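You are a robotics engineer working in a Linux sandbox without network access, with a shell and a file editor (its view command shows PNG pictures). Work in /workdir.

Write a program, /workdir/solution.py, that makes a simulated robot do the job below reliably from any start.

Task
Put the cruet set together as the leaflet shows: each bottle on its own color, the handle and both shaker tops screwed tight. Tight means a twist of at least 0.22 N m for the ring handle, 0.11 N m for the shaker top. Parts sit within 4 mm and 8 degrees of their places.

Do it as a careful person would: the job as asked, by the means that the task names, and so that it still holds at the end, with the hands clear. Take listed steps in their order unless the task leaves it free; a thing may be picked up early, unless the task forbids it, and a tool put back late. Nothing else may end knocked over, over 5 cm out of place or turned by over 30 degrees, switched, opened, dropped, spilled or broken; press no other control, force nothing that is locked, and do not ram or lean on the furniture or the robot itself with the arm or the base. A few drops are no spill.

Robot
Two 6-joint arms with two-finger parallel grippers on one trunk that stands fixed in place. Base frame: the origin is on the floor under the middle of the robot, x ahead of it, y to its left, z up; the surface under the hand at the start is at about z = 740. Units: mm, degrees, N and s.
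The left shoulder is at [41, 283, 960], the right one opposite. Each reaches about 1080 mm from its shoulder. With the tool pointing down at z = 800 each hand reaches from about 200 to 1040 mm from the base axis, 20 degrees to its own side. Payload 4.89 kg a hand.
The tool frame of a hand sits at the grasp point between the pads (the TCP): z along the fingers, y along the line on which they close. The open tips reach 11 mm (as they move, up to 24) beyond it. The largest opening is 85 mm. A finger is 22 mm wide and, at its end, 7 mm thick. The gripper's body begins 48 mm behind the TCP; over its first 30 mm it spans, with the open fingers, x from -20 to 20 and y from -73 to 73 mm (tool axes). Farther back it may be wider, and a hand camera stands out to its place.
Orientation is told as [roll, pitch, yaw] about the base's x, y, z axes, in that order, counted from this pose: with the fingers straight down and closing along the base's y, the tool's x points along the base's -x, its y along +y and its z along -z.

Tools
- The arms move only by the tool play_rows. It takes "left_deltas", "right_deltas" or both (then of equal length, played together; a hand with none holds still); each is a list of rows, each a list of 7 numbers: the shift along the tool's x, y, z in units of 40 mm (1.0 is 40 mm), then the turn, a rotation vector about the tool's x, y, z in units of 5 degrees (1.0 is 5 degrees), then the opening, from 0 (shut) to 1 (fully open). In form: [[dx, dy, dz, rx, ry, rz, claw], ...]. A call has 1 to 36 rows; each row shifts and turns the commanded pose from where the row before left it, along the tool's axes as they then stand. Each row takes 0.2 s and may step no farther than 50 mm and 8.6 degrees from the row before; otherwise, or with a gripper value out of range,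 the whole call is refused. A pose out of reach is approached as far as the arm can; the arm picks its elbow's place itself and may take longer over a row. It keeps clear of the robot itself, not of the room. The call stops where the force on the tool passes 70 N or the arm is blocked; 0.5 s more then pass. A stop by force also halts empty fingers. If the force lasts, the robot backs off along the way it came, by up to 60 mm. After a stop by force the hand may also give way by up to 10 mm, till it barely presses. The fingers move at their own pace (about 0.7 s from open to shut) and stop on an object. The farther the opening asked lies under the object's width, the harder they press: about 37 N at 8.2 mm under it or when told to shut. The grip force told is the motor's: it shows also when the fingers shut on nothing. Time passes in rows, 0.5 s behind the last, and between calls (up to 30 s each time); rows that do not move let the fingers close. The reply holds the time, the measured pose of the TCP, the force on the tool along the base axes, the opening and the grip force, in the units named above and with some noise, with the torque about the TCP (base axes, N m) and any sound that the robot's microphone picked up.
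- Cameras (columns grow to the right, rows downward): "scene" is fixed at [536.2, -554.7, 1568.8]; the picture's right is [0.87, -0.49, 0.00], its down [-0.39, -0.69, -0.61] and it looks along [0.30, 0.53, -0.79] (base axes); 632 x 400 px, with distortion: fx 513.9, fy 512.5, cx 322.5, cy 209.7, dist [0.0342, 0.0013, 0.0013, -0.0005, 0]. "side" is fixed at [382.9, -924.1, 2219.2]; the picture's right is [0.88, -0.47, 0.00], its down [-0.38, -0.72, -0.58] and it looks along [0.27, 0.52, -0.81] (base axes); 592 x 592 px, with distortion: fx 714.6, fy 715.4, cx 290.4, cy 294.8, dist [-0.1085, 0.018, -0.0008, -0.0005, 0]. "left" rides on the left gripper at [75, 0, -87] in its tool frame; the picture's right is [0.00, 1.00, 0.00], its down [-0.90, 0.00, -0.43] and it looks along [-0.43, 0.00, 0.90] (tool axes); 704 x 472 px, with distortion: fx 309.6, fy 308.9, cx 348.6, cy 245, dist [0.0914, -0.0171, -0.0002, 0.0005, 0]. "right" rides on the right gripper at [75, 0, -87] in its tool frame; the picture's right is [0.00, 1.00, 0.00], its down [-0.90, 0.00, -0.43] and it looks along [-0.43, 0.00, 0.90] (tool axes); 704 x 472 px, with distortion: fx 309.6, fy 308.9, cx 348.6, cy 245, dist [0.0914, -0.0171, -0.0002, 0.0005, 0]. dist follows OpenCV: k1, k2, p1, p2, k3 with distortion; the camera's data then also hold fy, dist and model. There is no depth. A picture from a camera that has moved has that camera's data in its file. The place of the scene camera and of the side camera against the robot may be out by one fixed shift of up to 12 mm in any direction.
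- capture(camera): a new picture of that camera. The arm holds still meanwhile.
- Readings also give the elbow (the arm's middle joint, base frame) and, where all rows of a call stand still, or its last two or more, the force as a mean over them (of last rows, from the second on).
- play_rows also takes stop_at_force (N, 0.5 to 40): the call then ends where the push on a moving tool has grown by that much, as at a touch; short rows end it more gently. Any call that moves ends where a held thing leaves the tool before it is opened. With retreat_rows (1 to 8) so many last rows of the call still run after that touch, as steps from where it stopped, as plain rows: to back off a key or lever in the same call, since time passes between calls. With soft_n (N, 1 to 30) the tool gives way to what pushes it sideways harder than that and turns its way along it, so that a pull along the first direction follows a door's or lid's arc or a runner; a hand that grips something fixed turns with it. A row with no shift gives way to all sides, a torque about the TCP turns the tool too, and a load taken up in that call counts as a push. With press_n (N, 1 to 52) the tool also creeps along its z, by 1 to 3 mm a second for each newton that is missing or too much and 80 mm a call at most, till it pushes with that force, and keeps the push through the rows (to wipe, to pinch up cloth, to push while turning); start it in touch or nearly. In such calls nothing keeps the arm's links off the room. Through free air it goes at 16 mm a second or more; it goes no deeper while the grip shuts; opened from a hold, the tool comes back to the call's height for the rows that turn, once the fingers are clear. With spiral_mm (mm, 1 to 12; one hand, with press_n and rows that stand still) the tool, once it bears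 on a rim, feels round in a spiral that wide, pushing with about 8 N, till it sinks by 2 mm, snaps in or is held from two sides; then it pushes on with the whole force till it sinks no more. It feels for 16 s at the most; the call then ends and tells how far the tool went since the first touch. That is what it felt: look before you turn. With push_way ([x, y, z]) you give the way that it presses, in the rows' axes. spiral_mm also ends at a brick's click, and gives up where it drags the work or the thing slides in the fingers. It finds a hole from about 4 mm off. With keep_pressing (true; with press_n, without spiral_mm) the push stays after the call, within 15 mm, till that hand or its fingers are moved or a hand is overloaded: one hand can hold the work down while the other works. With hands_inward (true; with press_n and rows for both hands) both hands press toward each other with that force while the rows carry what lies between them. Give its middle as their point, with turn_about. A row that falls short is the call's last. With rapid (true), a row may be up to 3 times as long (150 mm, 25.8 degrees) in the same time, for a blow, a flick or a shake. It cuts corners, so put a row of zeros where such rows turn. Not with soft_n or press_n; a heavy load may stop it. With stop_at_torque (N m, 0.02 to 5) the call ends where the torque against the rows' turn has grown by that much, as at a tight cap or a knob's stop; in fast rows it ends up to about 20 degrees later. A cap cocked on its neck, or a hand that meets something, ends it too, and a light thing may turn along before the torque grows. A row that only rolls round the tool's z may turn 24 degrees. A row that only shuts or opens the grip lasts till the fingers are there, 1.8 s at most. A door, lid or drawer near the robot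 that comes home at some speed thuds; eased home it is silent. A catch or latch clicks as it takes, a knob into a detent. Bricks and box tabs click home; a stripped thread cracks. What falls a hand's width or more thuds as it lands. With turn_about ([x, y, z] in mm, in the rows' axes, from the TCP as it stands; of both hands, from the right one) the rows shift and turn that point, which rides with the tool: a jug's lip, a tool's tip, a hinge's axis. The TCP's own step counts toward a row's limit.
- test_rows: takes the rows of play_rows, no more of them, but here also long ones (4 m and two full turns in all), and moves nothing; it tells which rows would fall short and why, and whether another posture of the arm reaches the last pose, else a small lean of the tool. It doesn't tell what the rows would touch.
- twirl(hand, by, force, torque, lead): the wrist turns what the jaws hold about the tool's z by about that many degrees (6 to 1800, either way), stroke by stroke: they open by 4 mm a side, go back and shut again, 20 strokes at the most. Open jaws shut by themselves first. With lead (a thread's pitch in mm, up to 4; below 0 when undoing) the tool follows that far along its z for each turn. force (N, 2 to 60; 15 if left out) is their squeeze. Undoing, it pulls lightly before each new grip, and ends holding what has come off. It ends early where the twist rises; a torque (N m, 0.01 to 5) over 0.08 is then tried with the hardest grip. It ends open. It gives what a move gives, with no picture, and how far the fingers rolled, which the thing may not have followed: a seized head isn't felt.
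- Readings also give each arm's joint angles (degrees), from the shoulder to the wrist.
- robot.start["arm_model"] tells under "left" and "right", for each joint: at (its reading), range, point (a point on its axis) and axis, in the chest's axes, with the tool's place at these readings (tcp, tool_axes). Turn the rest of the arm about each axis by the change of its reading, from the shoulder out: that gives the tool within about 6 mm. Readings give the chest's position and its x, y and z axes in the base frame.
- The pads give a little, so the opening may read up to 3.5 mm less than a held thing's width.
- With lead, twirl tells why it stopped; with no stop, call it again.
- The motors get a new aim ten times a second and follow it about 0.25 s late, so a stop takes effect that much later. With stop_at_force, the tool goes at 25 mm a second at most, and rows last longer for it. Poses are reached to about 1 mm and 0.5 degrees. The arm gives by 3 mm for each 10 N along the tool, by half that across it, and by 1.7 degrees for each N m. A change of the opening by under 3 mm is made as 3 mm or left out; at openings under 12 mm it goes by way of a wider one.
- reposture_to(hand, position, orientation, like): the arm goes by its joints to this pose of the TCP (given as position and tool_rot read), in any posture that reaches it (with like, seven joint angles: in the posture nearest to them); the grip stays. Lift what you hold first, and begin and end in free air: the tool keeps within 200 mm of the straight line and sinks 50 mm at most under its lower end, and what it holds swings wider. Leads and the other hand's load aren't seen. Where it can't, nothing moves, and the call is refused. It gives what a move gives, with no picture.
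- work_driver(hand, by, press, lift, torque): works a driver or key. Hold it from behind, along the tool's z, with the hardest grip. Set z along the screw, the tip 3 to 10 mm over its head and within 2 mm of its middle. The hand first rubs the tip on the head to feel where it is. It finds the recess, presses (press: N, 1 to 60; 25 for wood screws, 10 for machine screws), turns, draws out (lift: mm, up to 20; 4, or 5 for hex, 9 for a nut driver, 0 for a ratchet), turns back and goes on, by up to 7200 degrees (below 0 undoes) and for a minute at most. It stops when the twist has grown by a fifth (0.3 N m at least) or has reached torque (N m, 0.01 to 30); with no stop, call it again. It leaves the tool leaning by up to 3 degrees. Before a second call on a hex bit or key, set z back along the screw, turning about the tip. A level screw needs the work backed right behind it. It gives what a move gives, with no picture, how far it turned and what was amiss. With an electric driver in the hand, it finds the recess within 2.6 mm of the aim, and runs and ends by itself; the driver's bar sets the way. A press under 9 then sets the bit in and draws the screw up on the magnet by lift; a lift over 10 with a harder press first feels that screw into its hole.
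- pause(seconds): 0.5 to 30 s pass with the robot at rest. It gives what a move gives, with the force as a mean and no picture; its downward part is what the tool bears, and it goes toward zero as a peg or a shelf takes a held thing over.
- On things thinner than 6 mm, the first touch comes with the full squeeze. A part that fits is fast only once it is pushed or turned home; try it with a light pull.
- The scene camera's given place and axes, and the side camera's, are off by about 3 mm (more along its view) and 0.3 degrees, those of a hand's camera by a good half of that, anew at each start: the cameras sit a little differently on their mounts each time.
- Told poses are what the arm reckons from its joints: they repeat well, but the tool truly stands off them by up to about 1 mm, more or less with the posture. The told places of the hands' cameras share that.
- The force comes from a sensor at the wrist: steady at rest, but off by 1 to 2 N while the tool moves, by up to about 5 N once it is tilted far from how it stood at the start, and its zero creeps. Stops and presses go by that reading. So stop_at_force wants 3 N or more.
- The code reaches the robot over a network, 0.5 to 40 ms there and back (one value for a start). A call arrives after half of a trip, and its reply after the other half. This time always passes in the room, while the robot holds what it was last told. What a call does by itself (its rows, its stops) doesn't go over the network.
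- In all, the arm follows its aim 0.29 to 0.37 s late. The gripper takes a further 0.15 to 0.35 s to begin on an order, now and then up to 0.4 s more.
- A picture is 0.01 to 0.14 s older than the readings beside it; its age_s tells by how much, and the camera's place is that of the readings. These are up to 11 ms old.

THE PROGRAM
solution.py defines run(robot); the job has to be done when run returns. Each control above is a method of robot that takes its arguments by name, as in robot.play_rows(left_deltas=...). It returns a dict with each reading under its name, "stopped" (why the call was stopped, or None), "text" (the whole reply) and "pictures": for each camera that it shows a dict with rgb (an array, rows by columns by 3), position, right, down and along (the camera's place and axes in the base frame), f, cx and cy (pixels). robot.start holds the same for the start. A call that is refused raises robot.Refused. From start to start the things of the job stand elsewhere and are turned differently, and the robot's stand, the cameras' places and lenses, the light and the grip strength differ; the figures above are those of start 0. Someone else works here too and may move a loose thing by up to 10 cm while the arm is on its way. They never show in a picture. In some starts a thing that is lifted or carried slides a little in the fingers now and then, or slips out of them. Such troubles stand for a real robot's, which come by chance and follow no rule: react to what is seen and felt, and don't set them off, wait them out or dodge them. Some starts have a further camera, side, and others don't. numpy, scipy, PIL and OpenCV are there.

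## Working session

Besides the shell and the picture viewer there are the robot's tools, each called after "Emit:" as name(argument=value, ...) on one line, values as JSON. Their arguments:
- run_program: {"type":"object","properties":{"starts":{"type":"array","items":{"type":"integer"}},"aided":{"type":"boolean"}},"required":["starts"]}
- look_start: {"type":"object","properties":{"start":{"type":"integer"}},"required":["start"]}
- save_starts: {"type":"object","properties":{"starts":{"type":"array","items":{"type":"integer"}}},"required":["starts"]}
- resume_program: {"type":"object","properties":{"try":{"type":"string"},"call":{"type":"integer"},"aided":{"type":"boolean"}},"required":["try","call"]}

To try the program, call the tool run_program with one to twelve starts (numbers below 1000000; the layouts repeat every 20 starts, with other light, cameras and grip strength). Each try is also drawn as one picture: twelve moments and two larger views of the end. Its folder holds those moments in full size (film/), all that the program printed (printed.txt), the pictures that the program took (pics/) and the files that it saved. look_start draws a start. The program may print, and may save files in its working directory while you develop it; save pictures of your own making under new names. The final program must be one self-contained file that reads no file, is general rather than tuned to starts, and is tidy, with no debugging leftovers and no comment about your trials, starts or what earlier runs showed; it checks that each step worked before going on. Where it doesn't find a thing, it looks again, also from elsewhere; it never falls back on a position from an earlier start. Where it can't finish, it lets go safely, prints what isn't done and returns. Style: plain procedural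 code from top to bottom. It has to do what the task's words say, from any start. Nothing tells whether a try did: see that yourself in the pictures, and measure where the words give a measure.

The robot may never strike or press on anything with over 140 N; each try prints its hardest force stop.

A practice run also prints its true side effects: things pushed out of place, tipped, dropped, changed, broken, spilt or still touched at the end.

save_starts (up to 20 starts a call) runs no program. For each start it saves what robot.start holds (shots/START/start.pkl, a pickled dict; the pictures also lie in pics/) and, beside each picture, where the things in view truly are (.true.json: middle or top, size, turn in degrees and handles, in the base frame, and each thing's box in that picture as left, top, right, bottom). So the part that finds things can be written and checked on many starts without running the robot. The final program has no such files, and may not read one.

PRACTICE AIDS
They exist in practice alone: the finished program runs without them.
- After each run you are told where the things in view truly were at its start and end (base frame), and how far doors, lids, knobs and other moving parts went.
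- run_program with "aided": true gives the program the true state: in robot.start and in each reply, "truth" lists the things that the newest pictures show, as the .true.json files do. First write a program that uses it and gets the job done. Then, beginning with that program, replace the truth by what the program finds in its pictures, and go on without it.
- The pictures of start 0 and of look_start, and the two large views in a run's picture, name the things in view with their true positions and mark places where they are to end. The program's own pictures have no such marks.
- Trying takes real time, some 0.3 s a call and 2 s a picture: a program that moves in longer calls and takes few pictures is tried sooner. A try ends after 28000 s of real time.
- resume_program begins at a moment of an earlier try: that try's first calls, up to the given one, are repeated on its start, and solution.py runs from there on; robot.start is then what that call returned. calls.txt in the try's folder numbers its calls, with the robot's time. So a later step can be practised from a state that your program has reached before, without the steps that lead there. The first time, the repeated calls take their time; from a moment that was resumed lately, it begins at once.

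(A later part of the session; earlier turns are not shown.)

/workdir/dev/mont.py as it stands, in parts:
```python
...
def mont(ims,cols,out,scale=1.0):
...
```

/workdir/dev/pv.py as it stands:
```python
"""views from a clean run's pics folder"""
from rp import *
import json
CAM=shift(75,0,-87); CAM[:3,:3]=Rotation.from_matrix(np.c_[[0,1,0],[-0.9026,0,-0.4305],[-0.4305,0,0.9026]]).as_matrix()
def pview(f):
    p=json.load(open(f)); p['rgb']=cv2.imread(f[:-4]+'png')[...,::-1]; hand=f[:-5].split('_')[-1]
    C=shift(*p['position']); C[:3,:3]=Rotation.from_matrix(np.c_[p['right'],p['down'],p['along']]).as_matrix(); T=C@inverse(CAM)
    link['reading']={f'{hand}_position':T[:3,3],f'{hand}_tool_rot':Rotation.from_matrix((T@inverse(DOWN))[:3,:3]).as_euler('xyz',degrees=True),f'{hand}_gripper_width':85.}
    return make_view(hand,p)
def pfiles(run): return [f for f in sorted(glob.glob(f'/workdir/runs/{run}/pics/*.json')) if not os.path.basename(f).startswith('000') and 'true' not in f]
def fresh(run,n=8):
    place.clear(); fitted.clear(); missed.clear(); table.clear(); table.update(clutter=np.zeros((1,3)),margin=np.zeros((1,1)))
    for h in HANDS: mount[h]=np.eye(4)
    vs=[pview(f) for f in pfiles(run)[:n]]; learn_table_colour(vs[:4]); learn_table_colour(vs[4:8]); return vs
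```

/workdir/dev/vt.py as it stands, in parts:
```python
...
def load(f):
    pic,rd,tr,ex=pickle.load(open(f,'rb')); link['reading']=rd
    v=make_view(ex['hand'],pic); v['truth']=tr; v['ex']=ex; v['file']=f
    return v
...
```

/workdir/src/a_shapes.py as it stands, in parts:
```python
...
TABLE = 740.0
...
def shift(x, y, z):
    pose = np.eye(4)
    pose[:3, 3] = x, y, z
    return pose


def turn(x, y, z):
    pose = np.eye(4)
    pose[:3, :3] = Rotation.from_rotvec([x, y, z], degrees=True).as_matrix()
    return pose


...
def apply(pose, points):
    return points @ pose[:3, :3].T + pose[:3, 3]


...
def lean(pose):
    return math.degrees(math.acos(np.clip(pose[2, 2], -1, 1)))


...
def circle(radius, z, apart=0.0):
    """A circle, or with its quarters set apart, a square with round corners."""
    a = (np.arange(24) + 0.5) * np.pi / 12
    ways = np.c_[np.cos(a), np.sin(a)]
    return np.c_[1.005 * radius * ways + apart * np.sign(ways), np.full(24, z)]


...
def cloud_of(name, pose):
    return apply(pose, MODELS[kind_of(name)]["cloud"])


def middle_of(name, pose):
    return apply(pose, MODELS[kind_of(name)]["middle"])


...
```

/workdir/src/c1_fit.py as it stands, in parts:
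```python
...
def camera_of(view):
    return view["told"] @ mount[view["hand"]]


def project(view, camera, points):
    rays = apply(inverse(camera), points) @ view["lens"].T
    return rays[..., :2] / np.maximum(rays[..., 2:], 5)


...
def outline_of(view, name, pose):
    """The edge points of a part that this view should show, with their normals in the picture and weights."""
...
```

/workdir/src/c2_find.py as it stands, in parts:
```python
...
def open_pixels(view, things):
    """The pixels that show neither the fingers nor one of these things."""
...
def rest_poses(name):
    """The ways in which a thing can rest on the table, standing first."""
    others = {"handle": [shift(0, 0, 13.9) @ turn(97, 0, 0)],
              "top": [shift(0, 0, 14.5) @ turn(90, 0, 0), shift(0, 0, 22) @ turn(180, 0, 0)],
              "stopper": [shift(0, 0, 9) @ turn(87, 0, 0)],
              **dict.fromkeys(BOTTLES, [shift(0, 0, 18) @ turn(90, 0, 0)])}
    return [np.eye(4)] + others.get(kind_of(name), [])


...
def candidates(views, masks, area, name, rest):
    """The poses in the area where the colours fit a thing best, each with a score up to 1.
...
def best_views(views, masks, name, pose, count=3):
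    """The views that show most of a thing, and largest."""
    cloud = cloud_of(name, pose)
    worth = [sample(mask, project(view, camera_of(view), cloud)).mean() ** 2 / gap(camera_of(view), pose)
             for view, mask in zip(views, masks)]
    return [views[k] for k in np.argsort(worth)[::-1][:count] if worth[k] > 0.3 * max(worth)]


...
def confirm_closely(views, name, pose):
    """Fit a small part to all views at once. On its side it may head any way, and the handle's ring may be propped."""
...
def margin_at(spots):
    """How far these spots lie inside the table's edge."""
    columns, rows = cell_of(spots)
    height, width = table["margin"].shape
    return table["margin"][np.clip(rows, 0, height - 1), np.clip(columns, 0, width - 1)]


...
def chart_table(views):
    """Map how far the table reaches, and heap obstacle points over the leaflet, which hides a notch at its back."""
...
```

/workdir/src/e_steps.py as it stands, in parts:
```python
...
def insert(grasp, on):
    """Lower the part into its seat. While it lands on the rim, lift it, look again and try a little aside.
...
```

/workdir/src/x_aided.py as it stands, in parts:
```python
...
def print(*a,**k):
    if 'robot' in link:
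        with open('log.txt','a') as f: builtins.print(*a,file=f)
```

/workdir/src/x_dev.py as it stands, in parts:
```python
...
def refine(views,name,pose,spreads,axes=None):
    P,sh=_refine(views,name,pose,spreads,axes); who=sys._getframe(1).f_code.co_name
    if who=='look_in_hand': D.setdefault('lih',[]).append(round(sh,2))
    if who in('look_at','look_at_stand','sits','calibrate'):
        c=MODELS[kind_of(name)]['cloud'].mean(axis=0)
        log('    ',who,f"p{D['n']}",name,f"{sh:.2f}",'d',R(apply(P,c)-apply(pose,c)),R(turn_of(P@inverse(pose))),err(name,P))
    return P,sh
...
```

View /workdir/runs/040_start150/film.png

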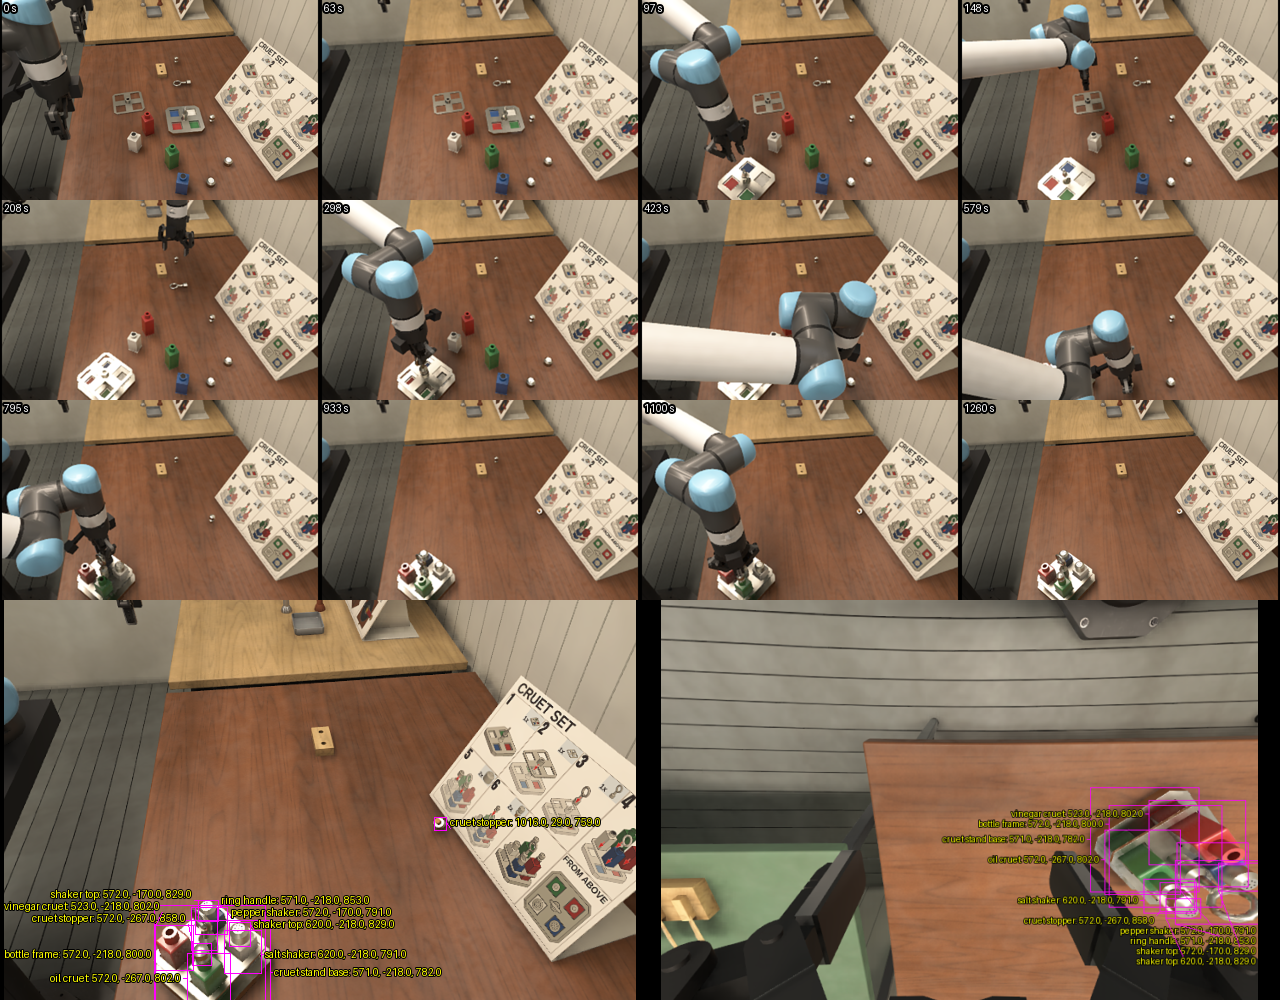

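```bash
cd /workdir/runs/040_start150; tail -260 calls.txt | cut -c1-150 | awk '/capture/ || NR%6==0' | tail -110; ls pics | grep png | tail -60 | tr '\n' ' '; cat ../../dev/mont.py
```

```text
526 825.0 s play_rows
532 835.5 s play_rows
538 844.0 s play_rows
544 849.5 s play_rows
550 854.9 s play_rows
556 860.3 s play_rows
561 864.9 s capture
562 868.7 s play_rows
564 869.5 s capture
568 872.9 s play_rows
574 880.4 s play_rows
579 888.4 s capture
580 892.6 s play_rows
582 893.4 s capture
585 898.3 s capture
586 908.1 s play_rows
589 915.5 s capture
592 920.8 s capture
595 926.2 s capture
598 939.0 s play_rows
599 939.0 s capture
602 944.5 s capture
604 949.7 s play_rows
605 949.7 s capture
609 959.2 s capture
610 961.5 s play_rows
612 962.3 s capture
615 965.7 s capture
616 968.0 s play_rows
618 968.9 s capture
622 974.3 s capture
625 977.5 s capture
628 980.7 s capture
631 983.8 s capture
634 999.8 s play_rows
635 999.8 s capture
638 1003.2 s capture
640 1006.6 s play_rows
641 1006.6 s capture
644 1009.3 s capture
646 1015.1 s play_rows
648 1015.9 s capture
651 1019.4 s capture
652 1021.8 s play_rows
654 1022.6 s capture
657 1025.2 s capture
658 1041.7 s play_rows
661 1047.3 s capture
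664 1052.6 s capture
667 1057.9 s capture
670 1063.5 s capture
676 1070.7 s play_rows
682 1084.0 s play_rows
684 1084.8 s capture
688 1090.1 s play_rows
694 1101.1 s play_rows
698 1104.9 s capture
700 1111.1 s play_rows
701 1111.2 s capture
704 1114.3 s capture
706 1117.5 s play_rows
707 1117.5 s capture
710 1120.6 s capture
712 1125.2 s play_rows
714 1126.0 s capture
717 1129.1 s capture
718 1131.5 s play_rows
720 1132.3 s capture
723 1135.3 s capture
724 1145.1 s play_rows
727 1148.3 s capture
730 1151.8 s capture
733 1155.0 s capture
736 1157.6 s capture
740 1164.3 s capture
742 1167.7 s play_rows
743 1167.7 s capture
746 1171.0 s capture
748 1173.6 s play_rows
749 1173.6 s capture
753 1193.1 s capture
754 1197.5 s play_rows
756 1198.3 s capture
759 1203.6 s capture
760 1213.7 s play_rows
763 1218.5 s capture
766 1223.7 s capture
769 1229.2 s capture
772 1242.3 s play_rows
773 1242.3 s capture
776 1247.8 s capture
778 1253.2 s play_rows
779 1253.2 s capture
516_right.png 530_right.png 610_right.png 613_right.png 629_right.png 632_right.png 635_right.png 639_left.png 642_left.png 645_left.png 650_right.png 653_right.png 656_right.png 660_left.png 663_left.png 666_left.png 669_left.png 673_right.png 676_right.png 679_right.png 683_right.png 687_left.png 690_left.png 693_left.png 696_left.png 700_right.png 703_right.png 706_right.png 709_right.png 714_left.png 717_left.png 720_left.png 723_left.png 737_left.png 752_left.png 755_left.png 758_left.png 761_left.png 764_left.png 768_right.png 771_right.png 774_right.png 777_right.png 781_left.png 784_left.png 787_left.png 790_left.png 795_right.png 798_right.png 801_right.png 804_right.png 808_left.png 811_left.png 814_left.png 818_left.png 822_left.png 825_left.png 829_right.png 832_right.png 835_right.png import sys,cv2,numpy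 as np
def mont(ims,cols,out,scale=1.0):
    ims=[cv2.resize(i,None,fx=scale,fy=scale,interpolation=cv2.INTER_AREA if scale<1 else cv2.INTER_CUBIC) if scale!=1 else i for i in ims]
    h=max(i.shape[0] for i in ims);w=max(i.shape[1] for i in ims)
    rows=(len(ims)+cols-1)//cols
    M=np.zeros((rows*h,cols*w,3),np.uint8)
    for k,i in enumerate(ims):
        if i.ndim==2: i=cv2.cvtColor(i,cv2.COLOR_GRAY2BGR)
        M[k//cols*h:k//cols*h+i.shape[0],k%cols*w:k%cols*w+i.shape[1]]=i
    cv2.imwrite(out,M)
if __name__=='__main__':
    mont([cv2.imread(f) for f in sys.argv[4:]],int(sys.argv[2]),sys.argv[1],float(sys.argv[3]))
```

```bash
cd /workdir/runs/040_start150; ls film; ls pics | grep png | wc -l; python3 - <<'EOF'
import json,glob,os,numpy as np
fs=[f for f in sorted(glob.glob('pics/*.json')) if 'true' not in f]
for f in fs[-62:]:
    p=json.load(open(f)); print(os.path.basename(f)[:-5],np.round(p['position']).astype(int).tolist(),end=' | ')
print(); print(json.load(open(fs[-1])).keys())
EOF
grep -c capture calls.txt; python3 ../../dev/mont.py /tmp/m.png 3 0.9 pics/{516,530,610,613,629,632}_right.png
```

```text
00_0s.png
01_63s.png
02_97s.png
03_148s.png
04_208s.png
05_298s.png
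06_423s.png
07_579s.png
08_795s.png
09_933s.png
10_1100s.png
11_1260s.png
112
428_right [546, -238, 988] | 513_right [545, -215, 1023] | 516_right [820, -264, 941] | 530_right [553, -244, 990] | 610_right [580, -245, 1020] | 613_right [836, -62, 912] | 629_right [872, 34, 1026] | 632_right [788, -74, 1025] | 635_right [926, -132, 1025] | 639_left [972, 240, 916] | 642_left [842, 165, 916] | 645_left [940, 68, 916] | 650_right [972, -163, 918] | 653_right [864, -249, 918] | 656_right [986, -336, 918] | 660_left [493, 439, 1099] | 663_left [763, 441, 1099] | 666_left [764, 151, 1098] | 669_left [495, 150, 1098] | 673_right [496, -438, 1101] | 676_right [766, -439, 1102] | 679_right [767, -149, 1101] | 683_right [497, -148, 1101] | 687_left [612, 561, 1099] | 690_left [794, 302, 1098] | 693_left [752, 22, 1096] | 696_left [595, 60, 1097] | 700_right [615, -558, 1101] | 703_right [796, -299, 1100] | 706_right [754, -20, 1100] | 709_right [598, -58, 1100] | 714_left [936, 512, 915] | 717_left [796, 398, 915] | 720_left [965, 333, 915] | 723_left [827, 396, 957] | 737_left [549, -194, 1029] | 752_left [553, -197, 1078] | 755_left [500, 441, 1103] | 758_left [770, 440, 1101] | 761_left [769, 150, 1101] | 764_left [499, 152, 1102] | 768_right [496, -437, 1101] | 771_right [766, -438, 1099] | 774_right [767, -148, 1100] | 777_right [497, -147, 1101] | 781_left [621, 560, 1102] | 784_left [800, 299, 1101] | 787_left [756, 22, 1100] | 790_left [599, 60, 1101] | 795_right [616, -558, 1099] | 798_right [796, -298, 1099] | 801_right [755, -19, 1099] | 804_right [597, -58, 1100] | 808_left [450, 738, 920] | 811_left [400, 563, 920] | 814_left [577, 607, 919] | 818_left [957, 154, 916] | 822_left [821, 94, 916] | 825_left [908, -11, 916] | 829_right [986, -207, 914] | 832_right [875, -287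, 914] | 835_right [992, -380, 914] | 
dict_keys(['position', 'right', 'down', 'along', 'f', 'cx', 'cy', 'fy', 'dist', 'model', 'age_s'])
108
```

View /tmp/m.png

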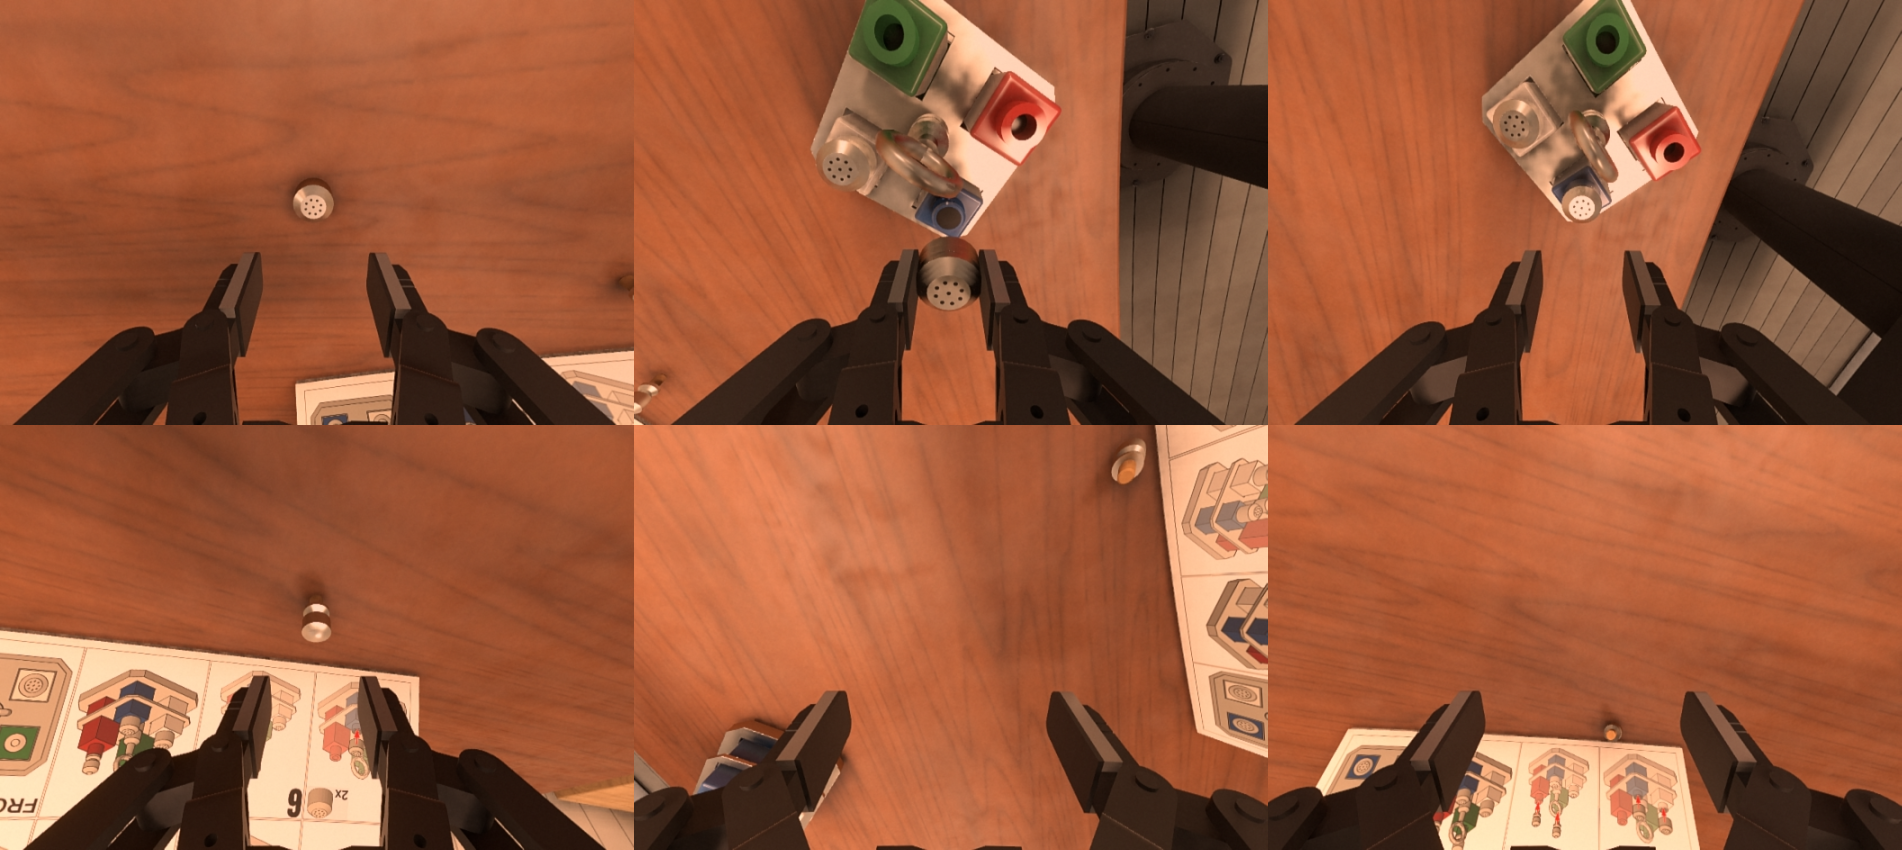

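```bash
cd /workdir/runs/040_start150; sed -n '562,586p' calls.txt | tr '\n' ';'; python3 - <<'EOF'
import json,cv2,numpy as np,sys
sys.path.insert(0,'/workdir/dev')
from mont import mont
ims=[]
for n in ('629_right','632_right','639_left','642_left','645_left','818_left','822_left','825_left','650_right','653_right'):
    p=json.load(open(f'pics/{n}.json')); im=cv2.imread(f'pics/{n}.png')
    d=np.array([1016,29,759])-p['position']; x,y,z=(d@np.array(p[k]) for k in('right','down','along'))
    u,v=cv2.projectPoints(np.array([[x,y,z]]),np.zeros(3),np.zeros(3),np.array([[p['f'],0,p['cx']],[0,p['fy'],p['cy']],[0,0,1]]),np.array(p['dist']))[0].ravel()
    c=cv2.getRectSubPix(im,(110,110),(float(u),float(v))); c=cv2.resize(c,None,fx=3,fy=3,interpolation=cv2.INTER_CUBIC); cv2.putText(c,n,(4,16),0,0.6,(255,255,255),2); ims.append(c)
mont(ims,5,'/tmp/m.png')
EOF
```

```text
562 868.7 s play_rows;563 869.5 s play_rows;564 869.5 s capture;565 870.5 s play_rows;566 871.3 s play_rows;567 872.1 s play_rows;568 872.9 s play_rows;569 875.7 s play_rows;570 876.5 s play_rows;571 877.4 s play_rows;572 878.1 s play_rows;573 879.0 s play_rows;574 880.4 s play_rows;575 881.8 s play_rows;576 883.4 s play_rows;577 887.6 s play_rows;578 888.4 s play_rows;579 888.4 s capture;580 892.6 s play_rows;581 893.4 s play_rows;582 893.4 s capture;583 897.5 s play_rows;584 898.3 s play_rows;585 898.3 s capture;586 908.1 s play_rows;
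```

View /tmp/m.png

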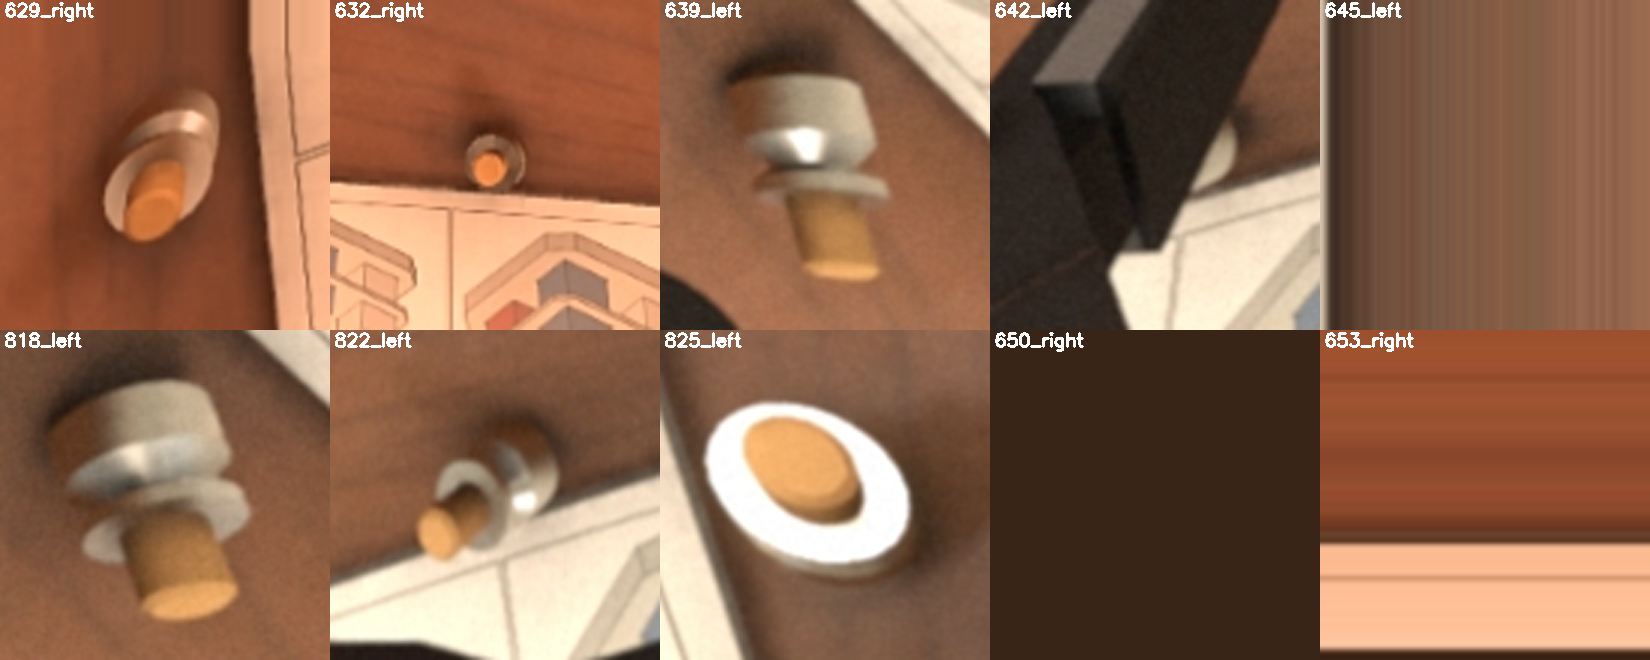

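```bash
cd /workdir; cat src/x_dev.py | cut -c1-220; echo ------; cat src/x_drop.py | cut -c1-220; echo -----; cut -c1-200 src/x_resume.py; echo ----; cat dev/rp.py | cut -c1-200; ls dev
```

```text
import builtins, pickle, sys, time, traceback
NAMES={'cruet stand base':'base','bottle frame':'frame','oil cruet':'oil','vinegar cruet':'vinegar','salt shaker':'salt','pepper shaker':'pepper','ring handle':'handle','shaker top':'top','cruet stopper':'stopper','stopp
D={'n':0,'truth':[]}
def log(*a):
    with open('log.txt','a') as f: builtins.print(f"{link['reading']['clock']:.0f}",*a,file=f)
def tpose(t): return shift(*t['centre'])@turn(0,0,t['yaw'])@turn(t['tilt'],0,0)@shift(0,0,-t['size'][2]/2)
def R(v,n=1): return np.round(v,n).tolist()
def err(name,P):
    ts=[tpose(t) for t in D['truth'] if NAMES.get(t['name'])==kind_of(name)]
    if P is None or not ts: return ''
    T=min(ts,key=lambda T:gap(T,P))
    if lean(T)>30 or lean(P)>30:
        h=shift(0,0,MODELS[kind_of(name)]['cloud'][:,2].max()/2); T=min(ts,key=lambda T:gap(T@h,P@h)); return f"cerr{R((P@h-T@h)[:3,3])} lean {lean(P):.0f}/{lean(T):.0f}"
    return f"err{R((P-T)[:3,3])} lean {lean(P):.0f}/{lean(T):.0f}"
def snap(hand):
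    play(hand,[aim[hand]])
    r=link['robot'].capture(camera=hand); D['n']+=1; D['truth']=r.get('truth') or []
    tag=sys._getframe(1).f_code.co_name
    if tag=='look_round': tag=sys._getframe(2).f_code.co_name
    pickle.dump((r['pictures'][hand],{k:v for k,v in link['reading'].items() if k not in('pictures','arm_model')},D['truth'],dict(hand=hand,place=dict(place),fitted=list(fitted),extra=D.get('grasp'),mount=dict(mount),tab
    return make_view(hand,r['pictures'][hand])
_play=play
def play(hand,poses,**o):
    st0=_play(hand,poses,**o); r=link['reading']; st=r['stopped']
    snd=[l[:80] for l in r['text'].split('\n') if 'sound' in l or 'hear' in l or 'short' in l]
    if (st and (not o or 'left the' in st)) or snd: log('  !!',hand,st and st[:70],snd,reading(hand,'position'),reading(hand,'gripper_width'))
    return st0
def wrap(fn,show):
    def w(*a,**k):
        if a and isinstance(a[0],dict) and 'hold' in a[0]: D['grasp']=dict(a[0])
        t=time.process_time(); r=fn(*a,**k); t=time.process_time()-t
        s=show(r,*a)
        if s is not None: log(fn.__name__,s,f"cpu{t:.0f}" if t>4 else '')
        return r
    return w
_refine=refine
def refine(views,name,pose,spreads,axes=None):
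    P,sh=_refine(views,name,pose,spreads,axes); who=sys._getframe(1).f_code.co_name
    if who=='look_in_hand': D.setdefault('lih',[]).append(round(sh,2))
    if who in('look_at','look_at_stand','sits','calibrate'):
        c=MODELS[kind_of(name)]['cloud'].mean(axis=0)
        log('    ',who,f"p{D['n']}",name,f"{sh:.2f}",'d',R(apply(P,c)-apply(pose,c)),R(turn_of(P@inverse(pose))),err(name,P))
    return P,sh
_lih=look_in_hand
def look_in_hand(view,g):
    name=g['name']; pose=view['tool']@inverse(g['hold']); _lih(view,g); P=place[name]; c=MODELS[kind_of(name)]['cloud'].mean(axis=0); L=D.pop('lih')
    log('    ','look_in_hand',f"p{D['n']}",name,f"{max(L):.2f}",'d',R(apply(P,c)-apply(pose,c)),R(turn_of(P@inverse(pose))),err(name,P),float(L[0]),int(np.argmax(L)))
_cand=candidates
def candidates(views,masks,area,name,rest):
    r=_cand(views,masks,area,name,rest); D['cands']=[(s*(0.85 if lean(rest)>120 else 1),p) for s,p in r]; return r
def judged(fn):
    def w(views,name,pose):
        P,sh=fn(views,name,pose)
        for s,p in D.get('cands',[]):
            if p is pose: link.setdefault('log',[]).append((name,round(lean(p)),s,sh,P))
        return P,sh
    return w
confirm=judged(confirm); confirm_closely=judged(confirm_closely); locate.__defaults__=(confirm,0.12)
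def show_locate(r,views,area,name,*a):
    r=r[0] if r else None
    L=sorted(link.pop('log',[]),key=lambda x:-x[2]*x[3])[:3]
    return f"{name} {None if r is None else R(r[:3,3],0)} {err(name,r)} "+' '.join(f"{l}:{s:.2f}*{sh:.2f}" for n,l,s,sh,P in L)
locate=wrap(locate,show_locate)
pick_up=wrap(pick_up,lambda r,g:(g['name'],g['hand'],bool(r),'tilt',round(180-lean(aim[g['hand']])),'cost',round(float(g['cost']),1),'w',reading(g['hand'],'gripper_width')))
put_down=wrap(put_down,lambda r,g:(g['name'],bool(r),R(g['goal'][:3,3],0),round(lean(g['goal']))))
touch_down=wrap(touch_down,lambda r,g,*a:(g['name'],round(float(r),1),reading(g['hand'],'ft_force')))
insert=wrap(insert,lambda r,g,*a:(g['name'],r))
TW=[]
twist_of=wrap(twist_of,lambda r,*a:TW.append(round(r,2)))
def show_screw(r,g,stroke,*a):
    s=(g['name'],bool(r),'stroke',float(stroke),list(TW)); TW.clear(); return s
screw=wrap(screw,show_screw)
_cg=centre_grip
def centre_grip(g,o):
    a=aim[g['hand']].copy(); _cg(g,o); b=aim[g['hand']]
    log('centre',g['name'],round(gap(a,b),1),round(angle(a,b),1),reading(g['hand'],'gripper_width'),reading(g['hand'],'ft_force'))
_sinks=sinks
def sinks(hand):
    z=measured(hand)[2,3]; r=_sinks(hand); log('sinks',bool(r),round(float(z-measured(hand)[2,3]),1)); return r
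sits=wrap(sits,lambda r,h,n,*o:(n,r))
square_frame=wrap(square_frame,lambda r:(bool(r),round(float(frame_askew()),1)))
take_hold=wrap(take_hold,lambda r,g:(bool(r),'askew',round(float(frame_askew()),1)) if g['name']=='frame' and fitted else None)
lose=wrap(lose,lambda r,n,s:(n,R(s,0)))
set_out=wrap(set_out,lambda r,n:(n,bool(r)))
push_clear=wrap(push_clear,lambda r,n:(n,bool(r)))
calibrate=wrap(calibrate,lambda r,h:(h,r,R(mount[h][:3,3]),R(turn_of(mount[h]),2)))
plan_fitting=wrap(plan_fitting,lambda r,n,o:None if r else (n,'none'))
_run=run
def run(robot):
    try: _run(robot)
    except Exception: log(traceback.format_exc()); raise
    log('END',fitted)
------


# dev only: drop some parts on purpose, to exercise the recoveries
_carry=carry
def carry(grasp,above):
    name,hand=grasp['name'],grasp['hand']
    if 'rng' not in D:
        D['rng']=np.random.default_rng(int(abs(sum(link['robot'].start['left_position']))*10+link['robot'].start['pictures']['left']['rgb'].sum()%1000))
        D['drops']=[str(D['rng'].choice(c)) for c in (['top1'],['top2'],['stopper1'],['stopper2'])]
        D['drops']=[D['drops'][D['rng'].integers(2)],D['drops'][2+D['rng'].integers(2)]]
        D['shift']=str(D['rng'].choice(['frame','handle','pepper','vinegar','oil','top1','stopper1']))
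        log('DROPS',D['drops'],D['shift'])
    if name==D['shift'] and above>30:
        D['shift']=None; r=_carry(grasp,above); a=D['rng'].uniform(0,6.28)
        note('base',shift(60*math.cos(a),60*math.sin(a),0)@place['base']@turn(0,0,D['rng'].uniform(-30,30))); log('SHIFT',name)
        return r
    if name in D['drops'] and above>30:
        D['drops'].remove(name); rng=D['rng']
        b=place['base'][:3,3]; p=aim[hand][:3,3]; d=np.linalg.norm((p-b)[:2])
        want=min(d,rng.uniform(105,190)+(60 if name=='frame' else 0))
        g=aim[hand].copy(); g[:2,3]=b[:2]+unit((p-b)[:2])*want; g[2,3]=TABLE+rng.uniform(90,150)
        g2=g@turn(*rng.normal(size=2)*14,0)
        travel(hand,raised(hand,g2,0),(name,inverse(grasp['hold'])))
        log('DROP',name,R(g[:3,3],0),round(want))
        jaws(hand,grasp['width']+10); jaws(hand,0)
        return False
    return _carry(grasp,above)
-----


import base64,zlib
def run(robot):
    st=pickle.loads(zlib.decompress(base64.b64decode(b'eJzsnQtcFOX6x0Ezlchrx2OaF5S/FmVqkmIaoGbiDbnszrzvO6tAqIm31LykYWfloClqamppt4NKZhdP3tDIFMqTkiKy15k5eRJNS4285N0s/w+7MyzzDq9QWbG0PJ/P2dOXdZmZ5zfP83tmd
    link.update(robot=robot,reading=robot.start,hand=st['hand'])
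    for hand in HANDS: aim[hand],claw[hand]=measured(hand),reading(hand,'gripper_width')
    place.update(st['place']); fitted[:]=st['fitted']; mount.update(st['mount']); table.update(st['table']); table['margin']=np.float64(table['margin'])
    g=st['grasp']
    if g:
        claw[g['hand']]=0.; assert not insert(g,None); aim_at_table(g)
        if put_down(g): lose(g['name'],place[g['name']][:3,3])
    else:
        log('seen',look_at_stand(snap(st['hand'])),frame_askew())
        if 2==2: lose('handle',place['base'][:3,3])
        square_frame()
    for name,on,_ in STEPS[1:3]:
        if not fit(name,on): print('failed',name); break
    for hand in HANDS: clear_away(hand)
----
"""replay helpers: full source with saved pictures"""
import os,sys; os.environ['SRC']='a_shapes.py b_motion.py c1_fit.py c2_find.py c3_look.py d_handling.py e_steps.py'
from vt import *
def restore(v):
    ex=v['ex']; place.clear(); place.update(ex['place']); fitted[:]=ex['fitted']; mount.update(ex['mount']); table.update({h:t for h,t in ex['table'].items() if t is not None}); link['hand']=ex['hand'
def pic(run,n): return load(glob.glob(f'/workdir/runs/{run}/p{n:03d}_*.pkl')[0])
ask.py
build.sh
chart.py
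dbg80.py
dims.json
dims.py
dt.py
e142.py
e142b.py
e34.py
explore1.py
explore10.py
explore2.py
explore3.py
explore4.py
explore5.py
explore6.py
explore7.py
explore8.py
explore9.py
f117.py
inh.py
ins.py
lay.py
lean.py
lean2.py
lib0.py
lib1.py
lih.py
lih2.py
lint.py
lying.py
m1.png
m2.png
mc.py
mcv.py
mkres.py
mont.py
plantest.py
pv.py
reach_an.py
rp.py
slips.py
sv.py
sv2.py
sv3.py
sv4.py
sv5.py
sv6.py
svs.py
t1.py
t2.py
t3.py
truths.pkl
truths.py
viz.py
vt.py
```

```bash
cd /workdir; sed -i 's/locate.__defaults__=(confirm,0.12)/locate.__defaults__=(confirm,0.12,1.0)/' src/x_dev.py; python3 - <<'EOF'
def sub(path, old, new):
    s=open(path).read(); assert s.count(old)==1,(path,old); open(path,'w').write(s.replace(old,new))
sub('src/c2_find.py','''"stopper": [shift(0, 0, 9) @ turn(87, 0, 0)],''','''"stopper": [shift(0, 0, 9) @ turn(87, 0, 0), shift(0, 0, 41.2) @ turn(180, 0, 0)],''')
EOF
cd dev; export OMP_NUM_THREADS=1; cat > e150.py <<'EOF'
from pv import *
run='040_start150'; vs=fresh(run); chart_table(vs)
V=lambda *ns:[pview(f'/workdir/runs/{run}/pics/{n}.json') for n in ns]
close=V('818_left','822_left','825_left'); far=V('629_right','632_right','635_right')
P=shift(1016,29,TABLE)@rest_poses('stopper1')[2]
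for vv in (close,far):
  for sp in ([3,3,0,0,0,0],[3,3,1,8,8,0]):
    Q,sh=refine(vv,'stopper1',P,sp); print(sp,round(sh,2),np.round(apply(Q,np.array([0,0,20.6])),1),round(lean(Q),1),np.round(Q[:3,2],2))
for vv,area in ((close,(np.array([941,-46]),np.array([1091,104]))),(far,(np.array([630,-300]),np.array([1170,240])))):
    masks=[open_pixels(v,[]) for v in vv]
    for rest in rest_poses('stopper1'):
        for s,p in candidates(vv,masks,area,'stopper1',rest):
            q,sh=confirm_closely(best_views(vv,masks,'stopper1',p),'stopper1',p)
            print(round(lean(rest)),round(s,2),round(sh,2),round(s*sh,3),np.round(middle_of('stopper1',q)),round(float(margin_at(middle_of('stopper1',p)[:2]))))
    print()
EOF
python3 e150.py
```

```text
[3, 3, 0, 0, 0, 0] 0.09 [1013.7   28.1  760.6] 180.0 [ 0. -0. -1.]
[3, 3, 1, 8, 8, 0] 0.1 [1013.6   27.8  760.6] 177.7 [ 0.02 -0.04 -1.  ]
[3, 3, 0, 0, 0, 0] 0.13 [1013.7   27.7  760.6] 180.0 [ 0. -0. -1.]
[3, 3, 1, 8, 8, 0] 0.14 [1013.1   27.6  760.5] 176.9 [-0.03 -0.05 -1.  ]
0 0.38 0.06 0.024 [1040.   61.  763.] 6
0 0.21 0.05 0.011 [1011.   49.  763.] 34
0 0.21 0.09 0.018 [1003.   25.  763.] 49
87 0.36 0.11 0.04 [1015.   27.  750.] 34
87 0.31 0.13 0.042 [1024.   32.  750.] 27
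87 0.31 0.11 0.035 [1023.   32.  750.] 28
87 0.3 0.09 0.027 [1035.   97.  750.] 3
180 0.29 0.07 0.02 [1011.   29.  758.] 37
180 0.19 0.07 0.013 [1042.   22.  758.] 12
180 0.15 0.08 0.012 [1044.   40.  758.] 6

0 0.38 0.06 0.022 [ 652. -230.  763.] 195
0 0.37 0.03 0.013 [ 644. -181.  763.] 186
0 0.36 0.05 0.018 [1086. -240.  763.] 16
0 0.35 0.12 0.042 [ 666. -206.  763.] 210
0 0.34 0.11 0.038 [ 666. -218.  763.] 210
87 0.38 0.08 0.032 [ 634. -204.  750.] 174
87 0.37 0.1 0.037 [1028.  109.  750.] 3
87 0.34 0.16 0.052 [1103. -260.  750.] 3
87 0.32 0.09 0.03 [ 644. -223.  750.] 183
87 0.32 0.12 0.037 [ 641. -217.  750.] 183
87 0.21 0.11 0.023 [1016.   28.  750.] 35
180 0.29 0.13 0.038 [1013.   28.  758.] 39
180 0.25 0.12 0.028 [ 631. -186.  758.] 171
180 0.2 0.13 0.027 [ 629. -244.  758.] 171
180 0.16 0.07 0.011 [ 653. -206.  758.] 192
```

```bash
cd /workdir/dev; export OMP_NUM_THREADS=1; cat > e150b.py <<'EOF'
from pv import *
from mont import mont
run='040_start150'; vs=fresh(run); chart_table(vs)
V=lambda *ns:[pview(f'/workdir/runs/{run}/pics/{n}.json') for n in ns]
close=V('818_left','822_left','825_left','639_left'); far=V('629_right','632_right')
res=[]
for tilt in (0,12,24,36):
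  for az in range(0,360,30) if tilt else [0]:
    P=shift(1016,29,759)@turn(0,0,az)@turn(180-tilt,0,0)@shift(0,0,-20.6)
    Q,sh=refine(close,'stopper1',P,[2,2,1,6,6,0]); res.append((sh,tilt,az,Q))
res.sort(key=lambda r:-r[0])
for sh,t,a,Q in res[:6]: print(round(sh,2),t,a,np.round(apply(Q,np.array([0,0,20.6])),1),round(lean(Q),1),np.round(Q[:3,2],2),'low',round(cloud_of('stopper1',Q)[:,2].min(),1))
Q=res[0][3]; ims=[]
for v in close+far:
    pts,_,w=outline_of(v,'stopper1',Q); px=project(v,camera_of(v),apply(Q,pts)); c=project(v,camera_of(v),middle_of('stopper1',Q)[None])[0]
    im=cv2.getRectSubPix(np.uint8(np.clip(v['rgb'],0,255))[...,::-1].copy(),(111,111),(float(c[0]),float(c[1]))); im=cv2.resize(im,None,fx=4,fy=4,interpolation=cv2.INTER_CUBIC)
    for p in px: cv2.circle(im,tuple(np.int32((p-c+55.5)*4).tolist()),1,(0,255,0),-1)
    ims.append(im)
mont(ims,3,'/tmp/m.png')
EOF
python3 e150b.py
```

```text
0.37 36 120 [1016.    29.2  759.9] 142.7 [ 0.48  0.37 -0.8 ] low 741.3
0.31 36 150 [1015.8   29.6  759.7] 142.9 [ 0.42  0.43 -0.8 ] low 741.0
0.29 24 120 [1015.7   29.2  759.4] 147.1 [ 0.4   0.37 -0.84] low 740.5
0.23 24 150 [1015.2   29.4  759.1] 150.2 [ 0.31  0.39 -0.87] low 740.0
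0.18 12 150 [1014.2   28.4  758.8] 159.7 [ 0.23  0.26 -0.94] low 738.9
0.17 24 90 [1014.    28.5  759.7] 152.4 [ 0.46  0.02 -0.89] low 740.2
```

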